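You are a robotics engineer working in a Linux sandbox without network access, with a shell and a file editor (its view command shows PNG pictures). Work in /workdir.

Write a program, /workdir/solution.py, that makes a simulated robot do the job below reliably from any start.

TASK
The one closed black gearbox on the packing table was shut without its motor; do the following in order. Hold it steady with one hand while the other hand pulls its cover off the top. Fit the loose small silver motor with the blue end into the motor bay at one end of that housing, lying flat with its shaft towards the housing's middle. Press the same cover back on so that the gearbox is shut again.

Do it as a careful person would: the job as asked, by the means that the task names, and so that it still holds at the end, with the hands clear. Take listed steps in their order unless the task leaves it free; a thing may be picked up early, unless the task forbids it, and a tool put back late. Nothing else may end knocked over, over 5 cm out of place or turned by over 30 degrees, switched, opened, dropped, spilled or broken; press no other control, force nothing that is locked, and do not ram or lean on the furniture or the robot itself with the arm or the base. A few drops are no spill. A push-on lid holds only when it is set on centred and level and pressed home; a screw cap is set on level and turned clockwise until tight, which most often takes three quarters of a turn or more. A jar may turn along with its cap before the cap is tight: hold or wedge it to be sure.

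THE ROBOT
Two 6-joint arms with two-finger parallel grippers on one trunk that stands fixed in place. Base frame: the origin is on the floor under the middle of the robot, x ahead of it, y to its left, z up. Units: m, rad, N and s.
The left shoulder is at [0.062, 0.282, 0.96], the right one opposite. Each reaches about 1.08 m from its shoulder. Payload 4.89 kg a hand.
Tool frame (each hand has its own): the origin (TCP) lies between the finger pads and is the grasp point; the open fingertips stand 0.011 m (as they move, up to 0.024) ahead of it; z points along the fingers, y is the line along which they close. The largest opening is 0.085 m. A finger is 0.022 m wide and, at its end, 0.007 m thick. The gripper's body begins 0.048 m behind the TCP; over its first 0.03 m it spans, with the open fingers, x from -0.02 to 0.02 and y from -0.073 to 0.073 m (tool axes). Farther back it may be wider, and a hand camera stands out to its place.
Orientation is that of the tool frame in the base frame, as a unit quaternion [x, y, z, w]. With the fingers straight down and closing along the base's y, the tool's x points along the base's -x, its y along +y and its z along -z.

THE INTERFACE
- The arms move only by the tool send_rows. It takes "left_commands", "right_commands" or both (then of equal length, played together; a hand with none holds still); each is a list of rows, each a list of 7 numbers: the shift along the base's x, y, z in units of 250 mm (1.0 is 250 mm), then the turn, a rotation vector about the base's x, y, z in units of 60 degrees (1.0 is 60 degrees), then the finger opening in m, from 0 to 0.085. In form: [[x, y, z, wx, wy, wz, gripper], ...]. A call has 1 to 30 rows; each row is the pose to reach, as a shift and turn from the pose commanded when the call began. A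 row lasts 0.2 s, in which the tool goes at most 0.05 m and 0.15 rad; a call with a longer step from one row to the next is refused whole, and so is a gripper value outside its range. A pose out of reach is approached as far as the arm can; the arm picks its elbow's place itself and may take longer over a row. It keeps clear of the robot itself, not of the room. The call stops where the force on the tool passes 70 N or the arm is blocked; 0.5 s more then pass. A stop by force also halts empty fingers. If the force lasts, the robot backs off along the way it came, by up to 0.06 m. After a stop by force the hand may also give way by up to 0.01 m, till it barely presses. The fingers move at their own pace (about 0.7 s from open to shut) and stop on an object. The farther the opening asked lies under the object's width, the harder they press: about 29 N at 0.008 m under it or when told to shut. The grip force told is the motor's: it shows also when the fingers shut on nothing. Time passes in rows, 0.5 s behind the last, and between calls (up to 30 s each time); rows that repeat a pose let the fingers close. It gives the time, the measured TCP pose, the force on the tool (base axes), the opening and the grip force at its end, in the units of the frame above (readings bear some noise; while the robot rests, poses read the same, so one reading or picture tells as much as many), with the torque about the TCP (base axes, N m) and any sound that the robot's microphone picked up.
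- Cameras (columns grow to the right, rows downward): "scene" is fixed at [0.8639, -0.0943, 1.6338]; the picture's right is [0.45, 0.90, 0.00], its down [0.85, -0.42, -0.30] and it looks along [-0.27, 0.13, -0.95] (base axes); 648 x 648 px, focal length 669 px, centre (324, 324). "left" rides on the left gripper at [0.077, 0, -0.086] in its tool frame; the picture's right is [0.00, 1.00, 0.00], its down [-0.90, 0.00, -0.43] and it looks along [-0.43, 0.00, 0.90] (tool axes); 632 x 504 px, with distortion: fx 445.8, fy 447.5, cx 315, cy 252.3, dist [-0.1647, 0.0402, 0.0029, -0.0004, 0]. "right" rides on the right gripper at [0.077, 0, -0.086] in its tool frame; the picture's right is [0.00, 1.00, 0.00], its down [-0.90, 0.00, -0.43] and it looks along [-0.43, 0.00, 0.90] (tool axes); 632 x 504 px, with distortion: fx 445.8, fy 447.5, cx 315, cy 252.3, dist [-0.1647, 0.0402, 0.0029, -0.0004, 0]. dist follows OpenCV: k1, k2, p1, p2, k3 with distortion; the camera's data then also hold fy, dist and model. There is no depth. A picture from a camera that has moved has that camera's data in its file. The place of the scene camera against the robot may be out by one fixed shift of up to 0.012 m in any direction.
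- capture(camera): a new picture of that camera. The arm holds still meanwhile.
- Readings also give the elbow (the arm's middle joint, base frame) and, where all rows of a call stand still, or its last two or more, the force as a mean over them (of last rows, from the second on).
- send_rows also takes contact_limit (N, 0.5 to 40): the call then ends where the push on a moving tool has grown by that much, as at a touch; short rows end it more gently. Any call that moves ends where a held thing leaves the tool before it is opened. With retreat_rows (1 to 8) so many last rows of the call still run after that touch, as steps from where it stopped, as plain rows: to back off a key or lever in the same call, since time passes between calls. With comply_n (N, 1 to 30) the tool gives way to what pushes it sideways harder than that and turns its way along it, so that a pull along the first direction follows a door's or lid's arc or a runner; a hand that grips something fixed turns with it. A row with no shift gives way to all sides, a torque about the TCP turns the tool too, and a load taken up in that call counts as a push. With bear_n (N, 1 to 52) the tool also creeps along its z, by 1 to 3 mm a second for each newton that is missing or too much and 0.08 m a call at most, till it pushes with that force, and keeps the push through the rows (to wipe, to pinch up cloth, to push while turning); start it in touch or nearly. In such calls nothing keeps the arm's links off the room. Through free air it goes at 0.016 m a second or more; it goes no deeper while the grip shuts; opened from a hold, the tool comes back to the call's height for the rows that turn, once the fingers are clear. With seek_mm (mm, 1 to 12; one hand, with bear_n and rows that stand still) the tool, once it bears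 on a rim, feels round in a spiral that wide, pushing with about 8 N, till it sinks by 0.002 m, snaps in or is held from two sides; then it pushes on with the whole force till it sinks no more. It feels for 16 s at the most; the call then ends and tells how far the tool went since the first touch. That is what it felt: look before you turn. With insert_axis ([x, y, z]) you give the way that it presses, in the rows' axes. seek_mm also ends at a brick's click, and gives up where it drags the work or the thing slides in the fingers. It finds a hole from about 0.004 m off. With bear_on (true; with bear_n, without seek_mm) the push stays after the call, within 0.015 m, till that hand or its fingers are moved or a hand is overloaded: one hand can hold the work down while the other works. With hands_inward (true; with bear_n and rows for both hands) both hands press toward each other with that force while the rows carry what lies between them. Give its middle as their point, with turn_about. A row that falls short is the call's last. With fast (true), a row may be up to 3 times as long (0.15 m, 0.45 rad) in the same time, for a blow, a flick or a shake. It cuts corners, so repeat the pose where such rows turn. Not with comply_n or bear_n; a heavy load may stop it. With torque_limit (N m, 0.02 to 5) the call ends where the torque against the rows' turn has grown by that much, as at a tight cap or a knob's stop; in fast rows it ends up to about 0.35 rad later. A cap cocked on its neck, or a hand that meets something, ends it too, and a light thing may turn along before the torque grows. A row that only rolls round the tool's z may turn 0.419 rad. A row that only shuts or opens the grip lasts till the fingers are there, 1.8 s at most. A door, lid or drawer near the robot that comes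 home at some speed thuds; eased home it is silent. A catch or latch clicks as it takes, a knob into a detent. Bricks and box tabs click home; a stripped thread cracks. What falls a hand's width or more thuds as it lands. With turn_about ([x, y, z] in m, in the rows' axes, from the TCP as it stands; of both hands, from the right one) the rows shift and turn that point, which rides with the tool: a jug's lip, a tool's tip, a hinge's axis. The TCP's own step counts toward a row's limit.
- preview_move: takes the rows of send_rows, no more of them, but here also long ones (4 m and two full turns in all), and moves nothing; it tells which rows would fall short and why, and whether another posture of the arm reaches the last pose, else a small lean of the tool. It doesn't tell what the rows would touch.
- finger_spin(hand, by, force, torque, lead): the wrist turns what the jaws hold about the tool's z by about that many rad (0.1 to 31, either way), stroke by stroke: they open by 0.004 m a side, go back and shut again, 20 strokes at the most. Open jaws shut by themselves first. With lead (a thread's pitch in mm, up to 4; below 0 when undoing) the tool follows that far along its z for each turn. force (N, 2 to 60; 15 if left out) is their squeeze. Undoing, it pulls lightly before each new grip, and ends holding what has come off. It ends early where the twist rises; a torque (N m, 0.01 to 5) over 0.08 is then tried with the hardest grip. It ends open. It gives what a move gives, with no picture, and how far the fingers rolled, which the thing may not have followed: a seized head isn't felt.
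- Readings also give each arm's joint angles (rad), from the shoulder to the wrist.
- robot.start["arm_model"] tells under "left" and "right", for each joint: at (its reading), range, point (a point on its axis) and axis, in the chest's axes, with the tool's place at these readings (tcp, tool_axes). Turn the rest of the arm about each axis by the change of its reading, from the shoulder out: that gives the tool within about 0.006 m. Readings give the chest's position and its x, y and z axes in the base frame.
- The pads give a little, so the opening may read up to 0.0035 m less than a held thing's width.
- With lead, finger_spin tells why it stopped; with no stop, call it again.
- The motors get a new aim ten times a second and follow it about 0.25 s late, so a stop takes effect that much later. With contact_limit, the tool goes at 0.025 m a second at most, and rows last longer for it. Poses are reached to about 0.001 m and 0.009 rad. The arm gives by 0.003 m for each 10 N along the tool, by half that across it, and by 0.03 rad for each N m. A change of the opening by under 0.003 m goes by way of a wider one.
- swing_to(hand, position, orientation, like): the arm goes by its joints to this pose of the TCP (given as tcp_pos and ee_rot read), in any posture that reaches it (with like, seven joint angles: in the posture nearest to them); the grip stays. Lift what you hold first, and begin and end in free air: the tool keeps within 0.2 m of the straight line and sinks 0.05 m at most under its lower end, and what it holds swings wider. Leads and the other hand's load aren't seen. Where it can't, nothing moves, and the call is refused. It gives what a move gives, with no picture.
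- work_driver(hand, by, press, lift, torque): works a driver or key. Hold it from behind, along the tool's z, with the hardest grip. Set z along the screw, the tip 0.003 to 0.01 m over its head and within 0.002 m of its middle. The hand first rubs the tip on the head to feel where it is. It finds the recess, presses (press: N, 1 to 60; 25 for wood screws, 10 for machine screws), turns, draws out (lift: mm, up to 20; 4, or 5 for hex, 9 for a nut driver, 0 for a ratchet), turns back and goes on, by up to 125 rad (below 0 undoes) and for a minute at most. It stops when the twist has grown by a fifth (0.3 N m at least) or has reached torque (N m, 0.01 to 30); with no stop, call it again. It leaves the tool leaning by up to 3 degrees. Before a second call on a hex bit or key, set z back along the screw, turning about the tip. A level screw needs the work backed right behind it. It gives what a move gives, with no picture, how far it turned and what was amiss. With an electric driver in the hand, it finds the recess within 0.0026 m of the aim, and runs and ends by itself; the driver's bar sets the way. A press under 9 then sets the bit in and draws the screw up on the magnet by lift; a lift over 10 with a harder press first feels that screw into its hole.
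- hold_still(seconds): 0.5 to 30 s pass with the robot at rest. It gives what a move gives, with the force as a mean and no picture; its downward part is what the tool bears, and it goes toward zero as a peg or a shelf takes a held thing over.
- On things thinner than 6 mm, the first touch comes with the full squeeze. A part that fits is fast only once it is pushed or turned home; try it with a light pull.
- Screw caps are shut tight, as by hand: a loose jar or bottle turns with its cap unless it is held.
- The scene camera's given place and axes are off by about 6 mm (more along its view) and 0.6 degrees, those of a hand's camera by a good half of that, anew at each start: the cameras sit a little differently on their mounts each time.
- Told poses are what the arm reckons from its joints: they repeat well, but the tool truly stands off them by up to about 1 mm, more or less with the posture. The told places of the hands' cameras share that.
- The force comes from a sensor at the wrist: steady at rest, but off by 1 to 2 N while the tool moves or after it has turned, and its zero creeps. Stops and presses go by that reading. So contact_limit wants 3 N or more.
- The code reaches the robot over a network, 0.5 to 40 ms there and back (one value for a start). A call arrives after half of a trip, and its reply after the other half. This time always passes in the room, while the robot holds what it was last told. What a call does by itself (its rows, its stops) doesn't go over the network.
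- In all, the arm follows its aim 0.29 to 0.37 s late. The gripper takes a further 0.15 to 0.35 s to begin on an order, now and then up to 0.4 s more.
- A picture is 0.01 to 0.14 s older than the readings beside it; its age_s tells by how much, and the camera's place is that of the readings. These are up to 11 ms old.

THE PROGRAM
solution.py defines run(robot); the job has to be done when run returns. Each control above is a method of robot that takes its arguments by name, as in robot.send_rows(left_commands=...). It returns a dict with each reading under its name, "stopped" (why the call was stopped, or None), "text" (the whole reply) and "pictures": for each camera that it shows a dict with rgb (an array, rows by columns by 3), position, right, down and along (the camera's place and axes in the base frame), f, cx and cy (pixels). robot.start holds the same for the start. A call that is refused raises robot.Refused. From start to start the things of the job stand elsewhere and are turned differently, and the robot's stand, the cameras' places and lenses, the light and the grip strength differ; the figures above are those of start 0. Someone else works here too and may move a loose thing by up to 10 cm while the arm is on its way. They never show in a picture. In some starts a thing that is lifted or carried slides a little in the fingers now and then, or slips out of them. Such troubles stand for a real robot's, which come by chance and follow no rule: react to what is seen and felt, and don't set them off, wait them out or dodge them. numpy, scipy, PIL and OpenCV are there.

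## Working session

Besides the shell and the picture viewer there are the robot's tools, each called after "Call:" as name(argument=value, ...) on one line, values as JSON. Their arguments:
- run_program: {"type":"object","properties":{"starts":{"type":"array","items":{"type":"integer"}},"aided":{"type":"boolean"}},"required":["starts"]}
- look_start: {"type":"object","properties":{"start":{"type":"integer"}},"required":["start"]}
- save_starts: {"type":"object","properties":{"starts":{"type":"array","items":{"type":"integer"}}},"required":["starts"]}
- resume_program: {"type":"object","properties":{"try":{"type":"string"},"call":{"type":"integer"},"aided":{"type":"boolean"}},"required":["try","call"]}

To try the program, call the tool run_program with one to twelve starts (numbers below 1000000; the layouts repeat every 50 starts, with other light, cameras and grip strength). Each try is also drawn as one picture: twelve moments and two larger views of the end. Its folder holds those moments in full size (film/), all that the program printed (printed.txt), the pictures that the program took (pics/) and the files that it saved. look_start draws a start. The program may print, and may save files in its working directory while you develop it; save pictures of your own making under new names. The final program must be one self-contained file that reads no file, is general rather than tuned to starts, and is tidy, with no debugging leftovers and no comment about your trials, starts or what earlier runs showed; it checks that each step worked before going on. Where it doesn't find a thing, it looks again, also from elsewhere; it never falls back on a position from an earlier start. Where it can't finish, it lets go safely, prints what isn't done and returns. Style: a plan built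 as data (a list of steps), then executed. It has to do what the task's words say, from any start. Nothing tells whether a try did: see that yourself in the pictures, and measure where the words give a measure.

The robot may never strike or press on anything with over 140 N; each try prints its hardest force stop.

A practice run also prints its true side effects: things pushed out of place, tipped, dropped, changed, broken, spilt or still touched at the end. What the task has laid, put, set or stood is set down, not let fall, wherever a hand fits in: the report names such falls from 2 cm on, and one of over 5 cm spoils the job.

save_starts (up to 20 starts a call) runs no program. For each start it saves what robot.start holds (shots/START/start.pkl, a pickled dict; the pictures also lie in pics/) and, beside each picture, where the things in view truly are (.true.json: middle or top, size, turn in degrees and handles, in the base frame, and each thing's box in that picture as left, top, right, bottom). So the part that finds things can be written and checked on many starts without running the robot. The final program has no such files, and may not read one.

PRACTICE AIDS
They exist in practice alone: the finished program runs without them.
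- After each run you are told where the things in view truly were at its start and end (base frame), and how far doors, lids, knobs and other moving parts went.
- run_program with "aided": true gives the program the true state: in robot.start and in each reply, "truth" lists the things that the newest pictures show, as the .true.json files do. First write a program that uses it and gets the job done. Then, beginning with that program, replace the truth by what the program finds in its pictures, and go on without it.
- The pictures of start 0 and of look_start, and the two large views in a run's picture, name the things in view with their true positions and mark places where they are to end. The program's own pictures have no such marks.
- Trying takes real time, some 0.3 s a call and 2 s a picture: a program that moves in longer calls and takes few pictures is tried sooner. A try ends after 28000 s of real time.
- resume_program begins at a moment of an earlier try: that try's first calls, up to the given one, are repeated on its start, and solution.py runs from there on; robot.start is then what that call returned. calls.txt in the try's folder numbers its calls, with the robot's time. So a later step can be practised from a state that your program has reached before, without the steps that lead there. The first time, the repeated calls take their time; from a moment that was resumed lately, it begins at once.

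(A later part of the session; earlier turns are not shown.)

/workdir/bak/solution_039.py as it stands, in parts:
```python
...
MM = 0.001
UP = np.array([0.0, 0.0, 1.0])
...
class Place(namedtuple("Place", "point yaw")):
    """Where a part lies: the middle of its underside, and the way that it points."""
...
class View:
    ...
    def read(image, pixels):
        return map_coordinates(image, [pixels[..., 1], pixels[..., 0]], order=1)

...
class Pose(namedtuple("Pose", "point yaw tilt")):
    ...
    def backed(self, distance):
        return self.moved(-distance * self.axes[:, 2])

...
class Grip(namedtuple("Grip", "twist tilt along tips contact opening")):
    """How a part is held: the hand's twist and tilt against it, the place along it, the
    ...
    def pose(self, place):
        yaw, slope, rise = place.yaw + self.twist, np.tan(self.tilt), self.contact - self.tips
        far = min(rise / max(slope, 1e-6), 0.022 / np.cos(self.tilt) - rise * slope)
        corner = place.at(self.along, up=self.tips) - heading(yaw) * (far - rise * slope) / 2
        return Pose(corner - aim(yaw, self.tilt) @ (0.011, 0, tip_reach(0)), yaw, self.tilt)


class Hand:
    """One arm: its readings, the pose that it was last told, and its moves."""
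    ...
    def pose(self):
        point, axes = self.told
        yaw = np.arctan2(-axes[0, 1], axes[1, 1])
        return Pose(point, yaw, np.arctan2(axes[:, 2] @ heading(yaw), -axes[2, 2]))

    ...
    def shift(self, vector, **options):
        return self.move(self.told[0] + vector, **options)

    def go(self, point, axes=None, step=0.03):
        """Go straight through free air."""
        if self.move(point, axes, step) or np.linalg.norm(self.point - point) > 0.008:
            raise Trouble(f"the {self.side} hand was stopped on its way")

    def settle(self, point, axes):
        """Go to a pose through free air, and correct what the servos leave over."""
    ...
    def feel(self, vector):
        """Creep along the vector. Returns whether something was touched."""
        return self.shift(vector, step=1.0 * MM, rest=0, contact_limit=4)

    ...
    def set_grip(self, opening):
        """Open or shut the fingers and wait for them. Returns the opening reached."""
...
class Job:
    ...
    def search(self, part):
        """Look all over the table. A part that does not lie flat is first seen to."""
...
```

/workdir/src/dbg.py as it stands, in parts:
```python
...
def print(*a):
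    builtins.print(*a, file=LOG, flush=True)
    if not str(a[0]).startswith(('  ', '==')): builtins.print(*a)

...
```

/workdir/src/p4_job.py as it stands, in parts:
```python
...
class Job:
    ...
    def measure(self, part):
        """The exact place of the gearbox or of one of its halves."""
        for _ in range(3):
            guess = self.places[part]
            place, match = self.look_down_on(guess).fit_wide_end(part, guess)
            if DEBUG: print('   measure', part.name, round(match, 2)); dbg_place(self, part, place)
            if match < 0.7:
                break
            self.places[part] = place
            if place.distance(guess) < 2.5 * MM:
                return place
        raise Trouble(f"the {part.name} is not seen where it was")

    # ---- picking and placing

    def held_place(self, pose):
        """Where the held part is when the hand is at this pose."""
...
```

Call:
resume_program(try="041_start48", call=137, aided=true)

```text
start 48: the program ran to its end; ended at 232 s after 2 calls; force stops 0; side effects: housing shut was pushed out of place; housing shut is still touched; housing shut/cap is still touched; picture: runs/046_start48/film.png
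truly, at the start (base frame, m): closed gearbox middle [0.693, -0.056, 0.765], turned 45.0 degrees; toy motor middle [0.537, 0.109, 0.768], turned -15.0 degrees; motor bay top [0.666, -0.084, 0.762], turned 45.0 degrees; top left spares cabinet drawer middle [0.861, 0.148, 1.008], slid to 0.0 (shut 0.0, open 0.125); second left spares cabinet drawer middle [0.861, 0.148, 0.935], slid to 0.0 (shut 0.0, open 0.125); third left spares cabinet drawer middle [0.861, 0.148, 0.862], slid to 0.0 (shut 0.0, open 0.125); gearbox cover middle [0.693, -0.056, 0.776], turned 45.0 degrees; second second spares cabinet drawer middle [0.929, 0.079, 0.935], slid to 0.0 (shut 0.0, open 0.125); bottom left spares cabinet drawer middle [0.861, 0.148, 0.789], slid to 0.0 (shut 0.0, open 0.125); third second spares cabinet drawer middle [0.929, 0.079, 0.862], slid to 0.0 (shut 0.0, open 0.125); packing box middle [1.054, -0.304, 0.79], turned -42.0 degrees; bottom second spares cabinet drawer middle [0.929, 0.079, 0.789], slid to 0.0 (shut 0.0, open 0.125)
truly, at the end (base frame, m): closed gearbox middle [0.571, 0.256, 0.765], turned 136.0 degrees; toy motor middle [0.598, 0.23, 0.77], turned 136.0 degrees; motor bay top [0.599, 0.229, 0.762], turned 136.0 degrees; gearbox cover middle [0.571, 0.258, 0.784], turned 136.0 degrees; bottom left spares cabinet drawer middle [0.861, 0.148, 0.789], slid to 0.0 (shut 0.0, open 0.125); third left spares cabinet drawer middle [0.861, 0.148, 0.862], slid to 0.0 (shut 0.0, open 0.125); second left spares cabinet drawer middle [0.861, 0.148, 0.935], slid to 0.0 (shut 0.0, open 0.125); top left spares cabinet drawer middle [0.861, 0.148, 1.008], slid to 0.0 (shut 0.0, open 0.125); bottom second spares cabinet drawer middle [0.929, 0.079, 0.789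], slid to 0.0 (shut 0.0, open 0.125); third second spares cabinet drawer middle [0.929, 0.079, 0.862], slid to 0.0 (shut 0.0, open 0.125); second second spares cabinet drawer middle [0.929, 0.079, 0.935], slid to 0.0 (shut 0.0, open 0.125)
truly, parts that move: top left spares cabinet drawer slides from 0 (shut) to 125 (open) mm: 0 at the start, 0 to 0 on the way, 0 at the end; second left spares cabinet drawer slides from 0 (shut) to 125 (open) mm: 0 at the start, 0 to 0 on the way, 0 at the end; third left spares cabinet drawer slides from 0 (shut) to 125 (open) mm: 0 at the start, 0 to 0 on the way, 0 at the end; second second spares cabinet drawer slides from 0 (shut) to 125 (open) mm: 0 at the start, 0 to 0 on the way, 0 at the end; bottom left spares cabinet drawer slides from 0 (shut) to 125 (open) mm: 0 at the start, 0 to 0 on the way, 0 at the end; third second spares cabinet drawer slides from 0 (shut) to 125 (open) mm: 0 at the start, 0 to 0 on the way, 0 at the end; bottom second spares cabinet drawer slides from 0 (shut) to 125 (open) mm: 0 at the start, 0 to 0 on the way, 0 at the end; bottom third spares cabinet drawer slides from 0 (shut) to 125 (open) mm: 0 at the start, 0 to 0 on the way, 0 at the end
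time: 232.3
left_tcp_pos: [0.536, 0.2908, 0.7576]
left_ee_rot: [0.657, -0.264, 0.654, 0.268]
left_ft_force: [0.3, 0.7, 0.1]
left_mean force: [0.29, 0.42, 0.37]
left_torque: [0.08, 0.04, -0.1]
left_gripper_width: 0.02
left_grasp_force: 33.8
right_tcp_pos: [0.5704, 0.2578, 0.8043]
right_ee_rot: [0.927, -0.375, 0.005, 0.002]
right_ft_force: [-0.2, 0.2, -0.3]
right_mean force: [-0.08, 0.33, -0.49]
right_torque: [0.01, -0.02, 0.0]
right_gripper_width: 0.026
right_grasp_force: 33.3
closed gearbox {'centre': [0.571, 0.256, 0.766], 'yaw': 136.0, 'tilt': 0, 'foot_top_z': [0.76, 0.771]}
toy motor {'centre': [0.598, 0.23, 0.77], 'yaw': 136.0, 'tilt': 0, 'foot_top_z': [0.762, 0.777]}
gearbox cover {'centre': [0.571, 0.258, 0.784], 'yaw': 136.0, 'tilt': 0, 'foot_top_z': [0.779, 0.79]}
```

Call:
resume_program(try="041_start48", call=139, aided=true)

```text
start 48: the program ran to its end; ended at 237 s after 2 calls; force stops 0; side effects: housing shut was pushed out of place; housing shut is still touched; housing shut/cap is still touched; picture: runs/047_start48/film.png
truly, at the start (base frame, m): closed gearbox middle [0.693, -0.056, 0.765], turned 45.0 degrees; toy motor middle [0.537, 0.109, 0.768], turned -15.0 degrees; motor bay top [0.666, -0.084, 0.762], turned 45.0 degrees; top left spares cabinet drawer middle [0.861, 0.148, 1.008], slid to 0.0 (shut 0.0, open 0.125); second left spares cabinet drawer middle [0.861, 0.148, 0.935], slid to 0.0 (shut 0.0, open 0.125); third left spares cabinet drawer middle [0.861, 0.148, 0.862], slid to 0.0 (shut 0.0, open 0.125); gearbox cover middle [0.693, -0.056, 0.776], turned 45.0 degrees; second second spares cabinet drawer middle [0.929, 0.079, 0.935], slid to 0.0 (shut 0.0, open 0.125); bottom left spares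 cabinet drawer middle [0.861, 0.148, 0.789], slid to 0.0 (shut 0.0, open 0.125); third second spares cabinet drawer middle [0.929, 0.079, 0.862], slid to 0.0 (shut 0.0, open 0.125); packing box middle [1.054, -0.304, 0.79], turned -42.0 degrees; bottom second spares cabinet drawer middle [0.929, 0.079, 0.789], slid to 0.0 (shut 0.0, open 0.125)
truly, at the end (base frame, m): closed gearbox middle [0.571, 0.256, 0.766], turned 136.0 degrees; motor bay top [0.599, 0.229, 0.763], turned 136.0 degrees; gearbox cover middle [0.571, 0.257, 0.777], turned 136.0 degrees; bottom left spares cabinet drawer middle [0.861, 0.148, 0.789], slid to 0.0 (shut 0.0, open 0.125); third left spares cabinet drawer middle [0.861, 0.148, 0.862], slid to 0.0 (shut 0.0, open 0.125); second left spares cabinet drawer middle [0.861, 0.148, 0.935], slid to 0.0 (shut 0.0, open 0.125); top left spares cabinet drawer middle [0.861, 0.148, 1.008], slid to 0.0 (shut 0.0, open 0.125); bottom second spares cabinet drawer middle [0.929, 0.079, 0.789], slid to 0.0 (shut 0.0, open 0.125); third second spares cabinet drawer middle [0.929, 0.079, 0.862], slid to 0.0 (shut 0.0, open 0.125); second second spares cabinet drawer middle [0.929, 0.079, 0.935], slid to 0.0 (shut 0.0, open 0.125)
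truly, parts that move: top left spares cabinet drawer slides from 0 (shut) to 125 (open) mm: 0 at the start, 0 to 0 on the way, 0 at the end; second left spares cabinet drawer slides from 0 (shut) to 125 (open) mm: 0 at the start, 0 to 0 on the way, 0 at the end; third left spares cabinet drawer slides from 0 (shut) to 125 (open) mm: 0 at the start, 0 to 0 on the way, 0 at the end; second second spares cabinet drawer slides from 0 (shut) to 125 (open) mm: 0 at the start, 0 to 0 on the way, 0 at the end; bottom left spares cabinet drawer slides from 0 (shut) to 125 (open) mm: 0 at the start, 0 to 0 on the way, 0 at the end; third second spares cabinet drawer slides from 0 (shut) to 125 (open) mm: 0 at the start, 0 to 0 on the way, 0 at the end; bottom second spares cabinet drawer slides from 0 (shut) to 125 (open) mm: 0 at the start, 0 to 0 on the way, 0 at the end
time: 237.1
left_tcp_pos: [0.536, 0.291, 0.7583]
left_ee_rot: [0.655, -0.263, 0.655, 0.268]
left_ft_force: [0.1, 1.3, 3.1]
left_mean force: [-0.11, 1.27, 2.51]
left_torque: [-0.04, -0.12, -0.05]
left_gripper_width: 0.02
left_grasp_force: 33.8
right_tcp_pos: [0.5707, 0.2567, 0.7969]
right_ee_rot: [0.927, -0.375, 0.004, 0.003]
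right_ft_force: [0.8, -1.5, -2.4]
right_mean force: [0.88, -1.52, -1.9]
right_torque: [0.06, 0.1, -0.01]
right_gripper_width: 0.026
right_grasp_force: 33.3
closed gearbox {'centre': [0.571, 0.256, 0.766], 'yaw': 136.0, 'tilt': 0, 'foot_top_z': [0.761, 0.772]}
toy motor {'centre': [0.598, 0.23, 0.771], 'yaw': 136.0, 'tilt': 0, 'foot_top_z': [0.763, 0.778]}
gearbox cover {'centre': [0.571, 0.257, 0.777], 'yaw': 136.0, 'tilt': 0, 'foot_top_z': [0.772, 0.782]}
```

```bash
cd /workdir && cat > solution.py <<'E'
def run(robot):
    def show(tag):
        found = {}
        for camera in ("left", "right"):
            for thing in robot.capture(camera=camera).get("truth", []):
                if thing["name"] in ("closed gearbox", "gearbox cover"):
                    found[thing["name"]] = thing
        print(tag, [(t["centre"], t["yaw"], t["tilt"], t["foot_top_z"]) for t in found.values()])
    print([k for k in robot.start if k not in ("pictures",)])
    show("start")
    for i in range(9):
        r = robot.send_rows(right_commands=[[0, 0, 0.0015 / 0.25, 0, 0, 0, 0.0]] * 4)
        extra = [l for l in r["text"].split("\n") if not l.startswith(("time", "left_", "right_", "chest"))]
        print(i, r["right_tcp_pos"][2], r["left_tcp_pos"][2], "L", r.get("left_mean force"), "R", r.get("right_mean force"), extra)
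    print([k for k in r if k not in ("pictures",)])
    show("end")
E
cp solution.py dev/probe_pull.py
```

```text
(no output)
```

Call:
resume_program(try="041_start48", call=140, aided=true)

```text
start 48: the program ran to its end; ended at 252 s after 13 calls; force stops 0; side effects: housing shut was pushed out of place; housing shut is still touched; housing shut/cap is still touched; picture: runs/048_start48/film.png
truly, at the start (base frame, m): closed gearbox middle [0.693, -0.056, 0.765], turned 45.0 degrees; toy motor middle [0.537, 0.109, 0.768], turned -15.0 degrees; motor bay top [0.666, -0.084, 0.762], turned 45.0 degrees; top left spares cabinet drawer middle [0.861, 0.148, 1.008], slid to 0.0 (shut 0.0, open 0.125); second left spares cabinet drawer middle [0.861, 0.148, 0.935], slid to 0.0 (shut 0.0, open 0.125); third left spares cabinet drawer middle [0.861, 0.148, 0.862], slid to 0.0 (shut 0.0, open 0.125); gearbox cover middle [0.693, -0.056, 0.776], turned 45.0 degrees; second second spares cabinet drawer middle [0.929, 0.079, 0.935], slid to 0.0 (shut 0.0, open 0.125); bottom left spares cabinet drawer middle [0.861, 0.148, 0.789], slid to 0.0 (shut 0.0, open 0.125); third second spares cabinet drawer middle [0.929, 0.079, 0.862], slid to 0.0 (shut 0.0, open 0.125); packing box middle [1.054, -0.304, 0.79], turned -42.0 degrees; bottom second spares cabinet drawer middle [0.929, 0.079, 0.789], slid to 0.0 (shut 0.0, open 0.125)
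truly, at the end (base frame, m): closed gearbox middle [0.571, 0.256, 0.766], turned 136.0 degrees; toy motor middle [0.598, 0.23, 0.77], turned 136.0 degrees; motor bay top [0.599, 0.229, 0.762], turned 136.0 degrees; gearbox cover middle [0.571, 0.257, 0.789], turned 136.0 degrees; bottom left spares cabinet drawer middle [0.861, 0.148, 0.789], slid to 0.0 (shut 0.0, open 0.125); third left spares cabinet drawer middle [0.861, 0.148, 0.862], slid to 0.0 (shut 0.0, open 0.125); second left spares cabinet drawer middle [0.861, 0.148, 0.935], slid to 0.0 (shut 0.0, open 0.125); top left spares cabinet drawer middle [0.861, 0.148, 1.008], slid to 0.0 (shut 0.0, open 0.125); bottom second spares cabinet drawer middle [0.929, 0.079, 0.789], slid to 0.0 (shut 0.0, open 0.125); third second spares cabinet drawer middle [0.929, 0.079, 0.862], slid to 0.0 (shut 0.0, open 0.125); second second spares cabinet drawer middle [0.929, 0.079, 0.935], slid to 0.0 (shut 0.0, open 0.125)
truly, parts that move: top left spares cabinet drawer slides from 0 (shut) to 125 (open) mm: 0 at the start, 0 to 0 on the way, 0 at the end; second left spares cabinet drawer slides from 0 (shut) to 125 (open) mm: 0 at the start, 0 to 0 on the way, 0 at the end; third left spares cabinet drawer slides from 0 (shut) to 125 (open) mm: 0 at the start, 0 to 0 on the way, 0 at the end; second second spares cabinet drawer slides from 0 (shut) to 125 (open) mm: 0 at the start, 0 to 0 on the way, 0 at the end; bottom left spares cabinet drawer slides from 0 (shut) to 125 (open) mm: 0 at the start, 0 to 0 on the way, 0 at the end; third second spares cabinet drawer slides from 0 (shut) to 125 (open) mm: 0 at the start, 0 to 0 on the way, 0 at the end; bottom second spares cabinet drawer slides from 0 (shut) to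 125 (open) mm: 0 at the start, 0 to 0 on the way, 0 at the end
['stopped', 'text', 'time', 'left_tcp_pos', 'left_ee_rot', 'left_ft_force', 'left_torque', 'left_gripper_width', 'left_grasp_force', 'left_joint angles', 'left_elbow', 'right_tcp_pos', 'right_ee_rot', 'right_ft_force', 'right_torque', 'right_gripper_width', 'right_grasp_force', 'right_joint angles', 'right_elbow', "right joints allow a turn about the tool's z of", 'chest position', 'chest axes', 'truth', 'arm_model']
start [([0.571, 0.257, 0.766], 136.0, 0, [0.76, 0.771]), ([0.571, 0.257, 0.776], 136.0, 0, [0.771, 0.781])]
0 0.7967 0.7578 L [0.33, 2.06, 1.06] R [-0.41, -2.34, -0.89] ["right joints allow a turn about the tool's z of: [4.538, -1.396]"]
1 0.7975 0.7583 L [-0.04, 1.06, 3.51] R [0.0, -1.21, -3.54] ["right joints allow a turn about the tool's z of: [4.538, -1.396]"]
2 0.798 0.7586 L [-0.9, 2.16, 5.1] R [1.0, -2.16, -5.42] ["right joints allow a turn about the tool's z of: [4.538, -1.396]"]
3 0.7989 0.7596 L [-1.38, 0.9, 8.86] R [1.54, -1.16, -9.14] ["right joints allow a turn about the tool's z of: [4.538, -1.396]"]
4 0.7993 0.7599 L [-0.4, 1.95, 10.86] R [0.9, -2.32, -10.81] ["right joints allow a turn about the tool's z of: [4.538, -1.396]"]
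5 0.8 0.7603 L [-0.78, 0.97, 13.79] R [1.18, -0.87, -13.66] ["right joints allow a turn about the tool's z of: [4.538, -1.396]"]
6 0.8006 0.7611 L [-0.59, 0.41, 16.26] R [1.26, -0.27, -16.37] ["right joints allow a turn about the tool's z of: [4.538, -1.396]"]
7 0.8076 0.7575 L [-0.28, 0.3, 1.62] R [0.49, -0.43, -1.35] ["right joints allow a turn about the tool's z of: [4.538, -1.396]", 'heard: pop']
8 0.8088 0.7575 L [0.02, 0.46, 0.34] R [0.22, -0.65, 0.19] ["right joints allow a turn about the tool's z of: [4.538, -1.396]"]
['stopped', 'text', 'time', 'left_tcp_pos', 'left_ee_rot', 'left_ft_force', 'left_mean force', 'left_torque', 'left_gripper_width', 'left_grasp_force', 'left_joint angles', 'left_elbow', 'right_tcp_pos', 'right_ee_rot', 'right_ft_force', 'right_mean force', 'right_torque', 'right_gripper_width', 'right_grasp_force', 'right_joint angles', 'right_elbow', "right joints allow a turn about the tool's z of", 'chest position', 'chest axes', 'truth']
end [([0.571, 0.256, 0.766], 136.0, 0, [0.76, 0.771]), ([0.571, 0.257, 0.789], 136.0, 1, [0.783, 0.794])]
```

```bash
cd /workdir; cat > solution.py <<'E'
def run(robot):
    def show(tag):
        found = {}
        for camera in ("left", "right"):
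            for thing in robot.capture(camera=camera).get("truth", []):
                if thing["name"] in ("closed gearbox", "gearbox cover"):
                    found[thing["name"]] = thing
        print(tag, [(t["centre"], t["yaw"], t["tilt"], t["foot_top_z"]) for t in found.values()])
    def tell(tag, r):
        extra = [l for l in r["text"].split("\n") if not l.startswith(("time", "left_", "right_", "chest", "right joints"))]
        print(tag, r["right_tcp_pos"], r["right_gripper_width"], r["right_ft_force"], r["right_torque"], extra)
    tell("before", robot.start)
    show("before")
    tell("grip", robot.send_rows(right_commands=[[0, 0, 0, 0, 0, 0, 0.0]] * 3))
    show("gripped")
    tell("rise", robot.send_rows(right_commands=[[0, 0, z / 0.25, 0, 0, 0, 0.0] for z in (0.0135, 0.027, 0.027)]))
    show("risen")
E
cp solution.py dev/probe_grip.py
```

```text
(no output)
```

Call:
resume_program(try="041_start48", call=153, aided=true)

```text
start 48: the program ran to its end; ended at 260 s after 8 calls; force stops 0; side effects: housing shut was pushed out of place; housing shut is still touched; housing shut/cap is still touched; picture: runs/049_start48/film.png
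truly, at the start (base frame, m): closed gearbox middle [0.693, -0.056, 0.765], turned 45.0 degrees; toy motor middle [0.537, 0.109, 0.768], turned -15.0 degrees; motor bay top [0.666, -0.084, 0.762], turned 45.0 degrees; top left spares cabinet drawer middle [0.861, 0.148, 1.008], slid to 0.0 (shut 0.0, open 0.125); second left spares cabinet drawer middle [0.861, 0.148, 0.935], slid to 0.0 (shut 0.0, open 0.125); third left spares cabinet drawer middle [0.861, 0.148, 0.862], slid to 0.0 (shut 0.0, open 0.125); gearbox cover middle [0.693, -0.056, 0.776], turned 45.0 degrees; second second spares cabinet drawer middle [0.929, 0.079, 0.935], slid to 0.0 (shut 0.0, open 0.125); bottom left spares cabinet drawer middle [0.861, 0.148, 0.789], slid to 0.0 (shut 0.0, open 0.125); third second spares cabinet drawer middle [0.929, 0.079, 0.862], slid to 0.0 (shut 0.0, open 0.125); packing box middle [1.054, -0.304, 0.79], turned -42.0 degrees; bottom second spares cabinet drawer middle [0.929, 0.079, 0.789], slid to 0.0 (shut 0.0, open 0.125)
truly, at the end (base frame, m): closed gearbox middle [0.571, 0.256, 0.793], turned 136.0 degrees; toy motor middle [0.598, 0.23, 0.797], turned 137.0 degrees; motor bay top [0.599, 0.23, 0.789], turned 136.0 degrees; gearbox cover middle [0.571, 0.256, 0.803], turned 136.0 degrees; bottom left spares cabinet drawer middle [0.861, 0.148, 0.789], slid to 0.0 (shut 0.0, open 0.125); third left spares cabinet drawer middle [0.861, 0.148, 0.862], slid to 0.0 (shut 0.0, open 0.125); second left spares cabinet drawer middle [0.861, 0.148, 0.935], slid to 0.0 (shut 0.0, open 0.125); top left spares cabinet drawer middle [0.861, 0.148, 1.008], slid to 0.0 (shut 0.0, open 0.125); bottom second spares cabinet drawer middle [0.929, 0.079, 0.789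], slid to 0.0 (shut 0.0, open 0.125); third second spares cabinet drawer middle [0.929, 0.079, 0.862], slid to 0.0 (shut 0.0, open 0.125); second second spares cabinet drawer middle [0.929, 0.079, 0.935], slid to 0.0 (shut 0.0, open 0.125)
truly, parts that move: top left spares cabinet drawer slides from 0 (shut) to 125 (open) mm: 0 at the start, 0 to 0 on the way, 0 at the end; second left spares cabinet drawer slides from 0 (shut) to 125 (open) mm: 0 at the start, 0 to 0 on the way, 0 at the end; third left spares cabinet drawer slides from 0 (shut) to 125 (open) mm: 0 at the start, 0 to 0 on the way, 0 at the end; second second spares cabinet drawer slides from 0 (shut) to 125 (open) mm: 0 at the start, 0 to 0 on the way, 0 at the end; bottom left spares cabinet drawer slides from 0 (shut) to 125 (open) mm: 0 at the start, 0 to 0 on the way, 0 at the end; third second spares cabinet drawer slides from 0 (shut) to 125 (open) mm: 0 at the start, 0 to 0 on the way, 0 at the end; bottom second spares cabinet drawer slides from 0 (shut) to 125 (open) mm: 0 at the start, 0 to 0 on the way, 0 at the end
before [0.5798, 0.2483, 0.7862] 0.05 [0.6, 0.5, -0.5] [-0.03, 0.05, -0.02] []
before [([0.571, 0.256, 0.765], 136.0, 0, [0.76, 0.771]), ([0.571, 0.256, 0.776], 136.0, 0, [0.771, 0.781])]
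grip [0.5799, 0.2483, 0.7862] 0.026 [-0.2, 0.3, 0.1] [-0.02, -0.04, -0.02] []
gripped [([0.571, 0.257, 0.766], 136.0, 0, [0.76, 0.771]), ([0.571, 0.257, 0.776], 136.0, 0, [0.771, 0.781])]
rise [0.5798, 0.2479, 0.8135] 0.026 [-0.3, -0.2, -1.4] [0.05, -0.05, -0.02] []
risen [([0.571, 0.256, 0.793], 136.0, 0, [0.787, 0.798]), ([0.571, 0.256, 0.803], 136.0, 0, [0.798, 0.808])]
```

```bash
cd /workdir && cp bak/solution_039.py dev/probe_down.py && cat >> dev/probe_down.py <<'E'


def run(robot):
    readings = dict(robot.start)
    send = robot.send_rows

    class Spy:
        def send_rows(self, **kw):
            r = send(**kw)
            extra = [l[:60] for l in r["text"].split("\n") if not l.startswith(("time", "left_", "right_", "chest", "right joints"))]
            print("   ", r["time"], r["right_tcp_pos"], r["right_gripper_width"], r["right_ft_force"], r["right_torque"], extra)
            return r

    def show(tag):
        found = {}
        for thing in robot.capture(camera="right").get("truth", []):
            if thing["name"] in ("closed gearbox", "gearbox cover"):
                found[thing["name"]] = thing
        print(tag, [(t["centre"], t["yaw"], t["tilt"], t["foot_top_z"]) for t in found.values()])

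    hand = Hand(Spy(), "right", readings)
    hand.grip = 0.0
    print(hand.pose)
    show("above home")
    if not hand.shift(-UP * 0.025, step=0.004, rest=0, contact_limit=5):
        show("lowered")
        hand.feel(-UP * 5 * MM)
    show("touched")
    hand.set_grip(0.05)
    show("opened")
    hand.go(hand.pose.backed(0.05).point, hand.pose.axes, step=0.015)
    show("backed")
E
cp dev/probe_down.py solution.py
```

```text
(no output)
```

Call:
resume_program(try="041_start48", call=159, aided=true)

```text
start 48: the program ran to its end; ended at 276 s after 9 calls; force stops 0; side effects: none; picture: runs/050_start48/film.png
truly, at the start (base frame, m): closed gearbox middle [0.693, -0.056, 0.765], turned 45.0 degrees; toy motor middle [0.537, 0.109, 0.768], turned -15.0 degrees; motor bay top [0.666, -0.084, 0.762], turned 45.0 degrees; top left spares cabinet drawer middle [0.861, 0.148, 1.008], slid to 0.0 (shut 0.0, open 0.125); second left spares cabinet drawer middle [0.861, 0.148, 0.935], slid to 0.0 (shut 0.0, open 0.125); third left spares cabinet drawer middle [0.861, 0.148, 0.862], slid to 0.0 (shut 0.0, open 0.125); gearbox cover middle [0.693, -0.056, 0.776], turned 45.0 degrees; second second spares cabinet drawer middle [0.929, 0.079, 0.935], slid to 0.0 (shut 0.0, open 0.125); bottom left spares cabinet drawer middle [0.861, 0.148, 0.789], slid to 0.0 (shut 0.0, open 0.125); third second spares cabinet drawer middle [0.929, 0.079, 0.862], slid to 0.0 (shut 0.0, open 0.125); packing box middle [1.054, -0.304, 0.79], turned -42.0 degrees; bottom second spares cabinet drawer middle [0.929, 0.079, 0.789], slid to 0.0 (shut 0.0, open 0.125)
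truly, at the end (base frame, m): closed gearbox middle [0.696, -0.053, 0.765], turned 45.0 degrees; motor bay top [0.669, -0.081, 0.762], turned 45.0 degrees; gearbox cover middle [0.696, -0.053, 0.776], turned 45.0 degrees; third left spares cabinet drawer middle [0.861, 0.148, 0.862], slid to 0.0 (shut 0.0, open 0.125); bottom left spares cabinet drawer middle [0.861, 0.148, 0.789], slid to 0.0 (shut 0.0, open 0.125); third second spares cabinet drawer middle [0.929, 0.079, 0.862], slid to 0.0 (shut 0.0, open 0.125); bottom second spares cabinet drawer middle [0.929, 0.079, 0.789], slid to 0.0 (shut 0.0, open 0.125); second left spares cabinet drawer middle [0.861, 0.148, 0.935], slid to 0.0 (shut 0.0, open 0.125); second second spares cabinet drawer middle [0.929, 0.079, 0.935], slid to 0.0 (shut 0.0, open 0.125); top left spares cabinet drawer middle [0.861, 0.148, 1.008], slid to 0.0 (shut 0.0, open 0.125); bottom third spares cabinet drawer middle [0.998, 0.011, 0.789], slid to 0.0 (shut 0.0, open 0.125); bottom right spares cabinet drawer middle [1.067, -0.058, 0.789], slid to 0.0 (shut 0.0, open 0.125); packing box middle [1.054, -0.304, 0.79], turned -42.0 degrees
truly, parts that move: top left spares cabinet drawer slides from 0 (shut) to 125 (open) mm: 0 at the start, 0 to 0 on the way, 0 at the end; second left spares cabinet drawer slides from 0 (shut) to 125 (open) mm: 0 at the start, 0 to 0 on the way, 0 at the end; third left spares cabinet drawer slides from 0 (shut) to 125 (open) mm: 0 at the start, 0 to 0 on the way, 0 at the end; second second spares cabinet drawer slides from 0 (shut) to 125 (open) mm: 0 at the start, 0 to 0 on the way, 0 at the end; bottom left spares cabinet drawer slides from 0 (shut) to 125 (open) mm: 0 at the start, 0 to 0 on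 the way, 0 at the end; third second spares cabinet drawer slides from 0 (shut) to 125 (open) mm: 0 at the start, 0 to 0 on the way, 0 at the end; bottom second spares cabinet drawer slides from 0 (shut) to 125 (open) mm: 0 at the start, 0 to 0 on the way, 0 at the end; bottom third spares cabinet drawer slides from 0 (shut) to 125 (open) mm: 0 at the start, 0 to 0 on the way, 0 at the end
Pose(point=array([ 0.6872, -0.0615,  0.8137]), yaw=np.float64(0.7840379722391397), tilt=np.float64(0.0014044738078618675))
above home [([0.696, -0.053, 0.791], 45.0, 2, [0.784, 0.799]), ([0.696, -0.053, 0.802], 45.0, 2, [0.795, 0.809])]
    271.1 [0.6876, -0.062, 0.79] 0.026 [0.8, 0.7, 2.3] [-0.11, 0.15, 0.02] []
lowered [([0.696, -0.053, 0.768], 45.0, 2, [0.76, 0.775]), ([0.696, -0.054, 0.778], 45.0, 2, [0.771, 0.785])]
    272.5 [0.6875, -0.062, 0.7896] 0.026 [0.0, 0.1, 1.0] [-0.05, 0.03, -0.03] ['stopped in row 4 (right hand): the force on the tool changed']
touched [([0.696, -0.054, 0.767], 45.0, 2, [0.76, 0.774]), ([0.696, -0.054, 0.778], 45.0, 2, [0.771, 0.784])]
    274.4 [0.6875, -0.0621, 0.7897] 0.0505 [-0.1, -0.2, 0.0] [0.05, -0.03, -0.03] []
opened [([0.696, -0.053, 0.765], 45.0, 0, [0.76, 0.771]), ([0.696, -0.053, 0.776], 45.0, 0, [0.771, 0.781])]
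    276.2 [0.6875, -0.0619, 0.8399] 0.0505 [-0.3, -0.2, -0.5] [0.02, -0.04, -0.05] []
backed [([0.696, -0.053, 0.765], 45.0, 0, [0.76, 0.771]), ([0.696, -0.053, 0.776], 45.0, 0, [0.771, 0.781])]
```

```bash
cd /workdir && cp bak/solution_039.py solution.py && python3 - <<'E'
import glob,re
n=0;bad=0;kinds={}
for f in sorted(glob.glob('runs/*/log.txt')):
    L=open(f).read().split('\n')
    step='';ev=[]
    for l in L:
        if l.startswith('=='): step=re.sub(r' [\d.]+$','',l[3:])
        m=re.search(r'heard: ([a-z, ]+)',l)
        if m: ev.append((m.group(1).strip(),step)); kinds[(m.group(1).strip(),step)]=kinds.get((m.group(1).strip(),step),0)+1
    if any('put the gearbox back' in l for l in L):
        n+=1
        seq=[e for e in ev if 'pop' in e[0] or 'snap' in e[0]]
        if not seq or not seq[-1][0].endswith('snap') or len(seq)!=2:
            bad+=1; print(f, seq)
print(n,bad)
for k,v in sorted(kinds.items()): print(k,v)
E
```

```text
runs/019_start0/log.txt []
runs/019_start15/log.txt []
runs/023_start105/log.txt [('pop', 'pull the cover off')]
runs/023_start207/log.txt [('pop', 'pull the cover off')]
runs/023_start259/log.txt [('pop', 'pull the cover off')]
runs/024_start105/log.txt [('pop', 'pull the cover off')]
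runs/024_start259/log.txt [('pop', 'pull the cover off')]
runs/025_start112/log.txt [('pop', 'pull the cover off')]
runs/025_start207/log.txt [('pop', 'pull the cover off')]
runs/025_start259/log.txt [('pop', 'pull the cover off')]
runs/026_start259/log.txt [('pop', 'pull the cover off')]
runs/035_start5434/log.txt [('pop', 'pull the cover off'), ('snap', 'press the cover back on'), ('pop', 'pull the cover off'), ('snap', 'press the cover back on')]
runs/036_start5434/log.txt []
runs/036_start5615/log.txt []
66 14
('pop', 'pull the cover off') 64
('snap', 'press the cover back on') 54
```

```bash
cd /workdir; cp bak/solution_039.py dev/probe_lift.py && cat >> dev/probe_lift.py <<'E'


def run(robot):
    readings = dict(robot.start)
    send = robot.send_rows

    class Spy:
        def send_rows(self, **kw):
            r = send(**kw)
            for l in r["text"].split("\n"):
                if l.startswith("heard"):
                    print("   ", r["time"], l)
            return r

    def show(tag):
        found = {}
        for camera in ("scene", "right"):
            for thing in robot.capture(camera=camera).get("truth", []):
                if thing["name"] in ("closed gearbox", "gearbox cover"):
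                    found[thing["name"]] = thing
        print(tag, [(t["centre"], t["yaw"], t["tilt"], t["foot_top_z"]) for _, t in sorted(found.items())])
        return found

    hand = Hand(Spy(), "right", readings)
    print("at", readings["time"], hand.point, hand.opening, hand.force, readings["right_torque"])
    box = show("start")["closed gearbox"]
    if hand.opening < 0.03:
        hand.grip = 0.0
        if box["foot_top_z"][0] > 0.765:
            hand.shift(-UP * (box["foot_top_z"][0] - 0.7615), step=0.004)
        hand.set_grip(0.05)
        hand.go(hand.pose.backed(0.05).point, hand.pose.axes, step=0.015)
        box = show("let go")["closed gearbox"]
    place = Place(np.array([*box["centre"][:2], 0.76]), np.radians(box["yaw"]))
    pose = Grip(0, hand.pose.tilt, -0.012, 0.0135, 0.017, 0.045).pose(place)
    hand.set_grip(0.045)
    hand.go(pose.backed(0.05).point, pose.axes)
    hand.settle(pose.point, pose.axes)
    hand.set_grip(0.0)
    hand.shift(UP * 0.015, step=0.003, rest=5)
    found = show("lifted by the cover")
    print("COVER IS", "FAST" if found["closed gearbox"]["centre"][2] > 0.772 else "LOOSE")
E
cp dev/probe_lift.py solution.py
```

```text
(no output)
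```

Call:
resume_program(try="041_start48", call=159, aided=true)

```text
start 48: the program ran to its end; ended at 286 s after 15 calls; force stops 0; side effects: housing shut/cap is still touched; picture: runs/051_start48/film.png
truly, at the start (base frame, m): closed gearbox middle [0.693, -0.056, 0.765], turned 45.0 degrees; toy motor middle [0.537, 0.109, 0.768], turned -15.0 degrees; motor bay top [0.666, -0.084, 0.762], turned 45.0 degrees; top left spares cabinet drawer middle [0.861, 0.148, 1.008], slid to 0.0 (shut 0.0, open 0.125); second left spares cabinet drawer middle [0.861, 0.148, 0.935], slid to 0.0 (shut 0.0, open 0.125); third left spares cabinet drawer middle [0.861, 0.148, 0.862], slid to 0.0 (shut 0.0, open 0.125); gearbox cover middle [0.693, -0.056, 0.776], turned 45.0 degrees; second second spares cabinet drawer middle [0.929, 0.079, 0.935], slid to 0.0 (shut 0.0, open 0.125); bottom left spares cabinet drawer middle [0.861, 0.148, 0.789], slid to 0.0 (shut 0.0, open 0.125); third second spares cabinet drawer middle [0.929, 0.079, 0.862], slid to 0.0 (shut 0.0, open 0.125); packing box middle [1.054, -0.304, 0.79], turned -42.0 degrees; bottom second spares cabinet drawer middle [0.929, 0.079, 0.789], slid to 0.0 (shut 0.0, open 0.125)
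truly, at the end (base frame, m): closed gearbox middle [0.696, -0.054, 0.781], turned 45.0 degrees; toy motor middle [0.669, -0.08, 0.785], turned 46.0 degrees; motor bay top [0.669, -0.081, 0.778], turned 45.0 degrees; gearbox cover middle [0.696, -0.054, 0.792], turned 45.0 degrees; bottom left spares cabinet drawer middle [0.861, 0.148, 0.789], slid to 0.0 (shut 0.0, open 0.125); third left spares cabinet drawer middle [0.861, 0.148, 0.862], slid to 0.0 (shut 0.0, open 0.125); bottom second spares cabinet drawer middle [0.929, 0.079, 0.789], slid to 0.0 (shut 0.0, open 0.125); third second spares cabinet drawer middle [0.929, 0.079, 0.862], slid to 0.0 (shut 0.0, open 0.125); second left spares cabinet drawer middle [0.861, 0.148, 0.935], slid to 0.0 (shut 0.0, open 0.125); second second spares cabinet drawer middle [0.929, 0.079, 0.935], slid to 0.0 (shut 0.0, open 0.125); bottom third spares cabinet drawer middle [0.998, 0.011, 0.789], slid to 0.0 (shut 0.0, open 0.125); third third spares cabinet drawer middle [0.998, 0.011, 0.862], slid to 0.0 (shut 0.0, open 0.125); top left spares cabinet drawer middle [0.861, 0.148, 1.008], slid to 0.0 (shut 0.0, open 0.125); second third spares cabinet drawer middle [0.998, 0.011, 0.935], slid to 0.0 (shut 0.0, open 0.125); bottom right spares cabinet drawer middle [1.067, -0.058, 0.789], slid to 0.0 (shut 0.0, open 0.125); third right spares cabinet drawer middle [1.067, -0.058, 0.862], slid to 0.0 (shut 0.0, open 0.125)
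truly, parts that move: top left spares cabinet drawer slides from 0 (shut) to 125 (open) mm: 0 at the start, 0 to 0 on the way, 0 at the end; second left spares cabinet drawer slides from 0 (shut) to 125 (open) mm: 0 at the start, 0 to 0 on the way, 0 at the end; third left spares cabinet drawer slides from 0 (shut) to 125 (open) mm: 0 at the start, 0 to 0 on the way, 0 at the end; second second spares cabinet drawer slides from 0 (shut) to 125 (open) mm: 0 at the start, 0 to 0 on the way, 0 at the end; bottom left spares cabinet drawer slides from 0 (shut) to 125 (open) mm: 0 at the start, 0 to 0 on the way, 0 at the end; third second spares cabinet drawer slides from 0 (shut) to 125 (open) mm: 0 at the start, 0 to 0 on the way, 0 at the end; bottom second spares cabinet drawer slides from 0 (shut) to 125 (open) mm: 0 at the start, 0 to 0 on the way, 0 at the end; bottom third spares cabinet drawer slides from 0 (shut) to 125 (open) mm: 0 at the start, 0 to 0 on the way, 0 at the end
at 268.9 [ 0.6872 -0.0615  0.8137] 0.026 [ 1.8  1.8 -1.5] [-0.24, 0.21, 0.02]
start [([0.696, -0.053, 0.791], 45.0, 2, [0.784, 0.799]), ([0.696, -0.053, 0.802], 45.0, 2, [0.795, 0.809])]
let go [([0.696, -0.054, 0.765], 45.0, 0, [0.76, 0.771]), ([0.696, -0.054, 0.776], 45.0, 0, [0.771, 0.781])]
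lifted by the cover [([0.696, -0.054, 0.781], 45.0, 0, [0.775, 0.787]), ([0.696, -0.054, 0.792], 45.0, 0, [0.786, 0.797])]
COVER IS FAST
```

Call:
resume_program(try="041_start48", call=161, aided=true)

```text
start 48: the program ran to its end; ended at 290 s after 16 calls; force stops 0; side effects: none; picture: runs/052_start48/film.png
truly, at the start (base frame, m): closed gearbox middle [0.693, -0.056, 0.765], turned 45.0 degrees; toy motor middle [0.537, 0.109, 0.768], turned -15.0 degrees; motor bay top [0.666, -0.084, 0.762], turned 45.0 degrees; top left spares cabinet drawer middle [0.861, 0.148, 1.008], slid to 0.0 (shut 0.0, open 0.125); second left spares cabinet drawer middle [0.861, 0.148, 0.935], slid to 0.0 (shut 0.0, open 0.125); third left spares cabinet drawer middle [0.861, 0.148, 0.862], slid to 0.0 (shut 0.0, open 0.125); gearbox cover middle [0.693, -0.056, 0.776], turned 45.0 degrees; second second spares cabinet drawer middle [0.929, 0.079, 0.935], slid to 0.0 (shut 0.0, open 0.125); bottom left spares cabinet drawer middle [0.861, 0.148, 0.789], slid to 0.0 (shut 0.0, open 0.125); third second spares cabinet drawer middle [0.929, 0.079, 0.862], slid to 0.0 (shut 0.0, open 0.125); packing box middle [1.054, -0.304, 0.79], turned -42.0 degrees; bottom second spares cabinet drawer middle [0.929, 0.079, 0.789], slid to 0.0 (shut 0.0, open 0.125)
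truly, at the end (base frame, m): closed gearbox middle [0.7, -0.055, 0.765], turned 41.0 degrees; toy motor middle [0.671, -0.08, 0.77], turned 41.0 degrees; motor bay top [0.671, -0.081, 0.762], turned 41.0 degrees; gearbox cover middle [0.7, -0.055, 0.776], turned 41.0 degrees; bottom left spares cabinet drawer middle [0.861, 0.148, 0.789], slid to 0.0 (shut 0.0, open 0.125); third left spares cabinet drawer middle [0.861, 0.148, 0.862], slid to 0.0 (shut 0.0, open 0.125); bottom second spares cabinet drawer middle [0.929, 0.079, 0.789], slid to 0.0 (shut 0.0, open 0.125); third second spares cabinet drawer middle [0.929, 0.079, 0.862], slid to 0.0 (shut 0.0, open 0.125); second left spares cabinet drawer middle [0.861, 0.148, 0.935], slid to 0.0 (shut 0.0, open 0.125); second second spares cabinet drawer middle [0.929, 0.079, 0.935], slid to 0.0 (shut 0.0, open 0.125); bottom third spares cabinet drawer middle [0.998, 0.011, 0.789], slid to 0.0 (shut 0.0, open 0.125); third third spares cabinet drawer middle [0.998, 0.011, 0.862], slid to 0.0 (shut 0.0, open 0.125); top left spares cabinet drawer middle [0.861, 0.148, 1.008], slid to 0.0 (shut 0.0, open 0.125); second third spares cabinet drawer middle [0.998, 0.011, 0.935], slid to 0.0 (shut 0.0, open 0.125); bottom right spares cabinet drawer middle [1.067, -0.058, 0.789], slid to 0.0 (shut 0.0, open 0.125); third right spares cabinet drawer middle [1.067, -0.058, 0.862], slid to 0.0 (shut 0.0, open 0.125)
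truly, parts that move: top left spares cabinet drawer slides from 0 (shut) to 125 (open) mm: 0 at the start, 0 to 0 on the way, 0 at the end; second left spares cabinet drawer slides from 0 (shut) to 125 (open) mm: 0 at the start, 0 to 0 on the way, 0 at the end; third left spares cabinet drawer slides from 0 (shut) to 125 (open) mm: 0 at the start, 0 to 0 on the way, 0 at the end; second second spares cabinet drawer slides from 0 (shut) to 125 (open) mm: 0 at the start, 0 to 0 on the way, 0 at the end; bottom left spares cabinet drawer slides from 0 (shut) to 125 (open) mm: 0 at the start, 0 to 0 on the way, 0 at the end; third second spares cabinet drawer slides from 0 (shut) to 125 (open) mm: 0 at the start, 0 to 0 on the way, 0 at the end; bottom second spares cabinet drawer slides from 0 (shut) to 125 (open) mm: 0 at the start, 0 to 0 on the way, 0 at the end; bottom third spares cabinet drawer slides from 0 (shut) to 125 (open) mm: 0 at the start, 0 to 0 on the way, 0 at the end
at 272.3 [ 0.6873 -0.0619  0.7901] 0.026 [-0.1  0.2  1.2] [-0.09, 0.04, -0.02]
start [([0.696, -0.053, 0.768], 45.0, 2, [0.76, 0.775]), ([0.696, -0.053, 0.778], 45.0, 2, [0.771, 0.785])]
let go [([0.696, -0.053, 0.765], 45.0, 0, [0.76, 0.771]), ([0.696, -0.053, 0.776], 45.0, 0, [0.771, 0.781])]
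lifted by the cover [([0.7, -0.055, 0.765], 41.0, 0, [0.76, 0.771]), ([0.7, -0.055, 0.776], 41.0, 0, [0.771, 0.781])]
COVER IS LOOSE
```

```bash
cd /workdir && python3 - <<'E'
s=open('dev/probe_lift.py').read()
a=s.index('    place = Place(np.array([*box["centre"][:2], 0.76])')
s=s[:a]+'''    for _ in range(3):
        place = Place(np.array([*box["centre"][:2], 0.76]), np.radians(box["yaw"]))
        pose = Grip(0, hand.pose.tilt, -0.012, 0.0135, 0.017, 0.045).pose(place)
        hand.set_grip(0.045)
        hand.go(pose.backed(0.05).point, pose.axes)
        hand.settle(pose.point, pose.axes)
        print("width", hand.set_grip(0.0))
        hand.shift(UP * 0.008, step=0.003, rest=2)
        found = show("lifted by the cover, width %s" % hand.opening)
        box = found["closed gearbox"]
        if found["gearbox cover"]["centre"][2] > 0.780:
            print("COVER IS", "FAST" if box["centre"][2] > 0.769 else "LOOSE")
            return
'''
open('dev/probe_lift.py','w').write(s)
E
cp dev/probe_lift.py solution.py
```

```text
(no output)
```

Call:
resume_program(try="041_start48", call=163, aided=true)

```text
start 48: the program ran to its end; ended at 287 s after 11 calls; force stops 0; side effects: housing shut/cap is still touched; picture: runs/053_start48/film.png
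truly, at the start (base frame, m): closed gearbox middle [0.693, -0.056, 0.765], turned 45.0 degrees; toy motor middle [0.537, 0.109, 0.768], turned -15.0 degrees; motor bay top [0.666, -0.084, 0.762], turned 45.0 degrees; top left spares cabinet drawer middle [0.861, 0.148, 1.008], slid to 0.0 (shut 0.0, open 0.125); second left spares cabinet drawer middle [0.861, 0.148, 0.935], slid to 0.0 (shut 0.0, open 0.125); third left spares cabinet drawer middle [0.861, 0.148, 0.862], slid to 0.0 (shut 0.0, open 0.125); gearbox cover middle [0.693, -0.056, 0.776], turned 45.0 degrees; second second spares cabinet drawer middle [0.929, 0.079, 0.935], slid to 0.0 (shut 0.0, open 0.125); bottom left spares cabinet drawer middle [0.861, 0.148, 0.789], slid to 0.0 (shut 0.0, open 0.125); third second spares cabinet drawer middle [0.929, 0.079, 0.862], slid to 0.0 (shut 0.0, open 0.125); packing box middle [1.054, -0.304, 0.79], turned -42.0 degrees; bottom second spares cabinet drawer middle [0.929, 0.079, 0.789], slid to 0.0 (shut 0.0, open 0.125)
truly, at the end (base frame, m): closed gearbox middle [0.696, -0.053, 0.774], turned 45.0 degrees; toy motor middle [0.67, -0.079, 0.778], turned 46.0 degrees; motor bay top [0.669, -0.08, 0.77], turned 45.0 degrees; gearbox cover middle [0.696, -0.053, 0.784], turned 45.0 degrees; bottom left spares cabinet drawer middle [0.861, 0.148, 0.789], slid to 0.0 (shut 0.0, open 0.125); third left spares cabinet drawer middle [0.861, 0.148, 0.862], slid to 0.0 (shut 0.0, open 0.125); bottom second spares cabinet drawer middle [0.929, 0.079, 0.789], slid to 0.0 (shut 0.0, open 0.125); third second spares cabinet drawer middle [0.929, 0.079, 0.862], slid to 0.0 (shut 0.0, open 0.125); second left spares cabinet drawer middle [0.861, 0.148, 0.935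], slid to 0.0 (shut 0.0, open 0.125); second second spares cabinet drawer middle [0.929, 0.079, 0.935], slid to 0.0 (shut 0.0, open 0.125); bottom third spares cabinet drawer middle [0.998, 0.011, 0.789], slid to 0.0 (shut 0.0, open 0.125); third third spares cabinet drawer middle [0.998, 0.011, 0.862], slid to 0.0 (shut 0.0, open 0.125); top left spares cabinet drawer middle [0.861, 0.148, 1.008], slid to 0.0 (shut 0.0, open 0.125); second third spares cabinet drawer middle [0.998, 0.011, 0.935], slid to 0.0 (shut 0.0, open 0.125); bottom right spares cabinet drawer middle [1.067, -0.058, 0.789], slid to 0.0 (shut 0.0, open 0.125); third right spares cabinet drawer middle [1.067, -0.058, 0.862], slid to 0.0 (shut 0.0, open 0.125)
truly, parts that move: top left spares cabinet drawer slides from 0 (shut) to 125 (open) mm: 0 at the start, 0 to 0 on the way, 0 at the end; second left spares cabinet drawer slides from 0 (shut) to 125 (open) mm: 0 at the start, 0 to 0 on the way, 0 at the end; third left spares cabinet drawer slides from 0 (shut) to 125 (open) mm: 0 at the start, 0 to 0 on the way, 0 at the end; second second spares cabinet drawer slides from 0 (shut) to 125 (open) mm: 0 at the start, 0 to 0 on the way, 0 at the end; bottom left spares cabinet drawer slides from 0 (shut) to 125 (open) mm: 0 at the start, 0 to 0 on the way, 0 at the end; third second spares cabinet drawer slides from 0 (shut) to 125 (open) mm: 0 at the start, 0 to 0 on the way, 0 at the end; bottom second spares cabinet drawer slides from 0 (shut) to 125 (open) mm: 0 at the start, 0 to 0 on the way, 0 at the end; bottom third spares cabinet drawer slides from 0 (shut) to 125 (open) mm: 0 at the start, 0 to 0 on the way, 0 at the end
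at 275.9 [ 0.6871 -0.062   0.8399] 0.0505 [-0.4 -0.4 -0.4] [0.04, -0.04, -0.05]
start [([0.696, -0.053, 0.765], 45.0, 0, [0.76, 0.771]), ([0.696, -0.053, 0.776], 45.0, 0, [0.771, 0.781])]
width 0.026
lifted by the cover, width 0.026 [([0.696, -0.053, 0.774], 45.0, 0, [0.768, 0.779]), ([0.696, -0.053, 0.784], 45.0, 0, [0.779, 0.789])]
COVER IS FAST
```

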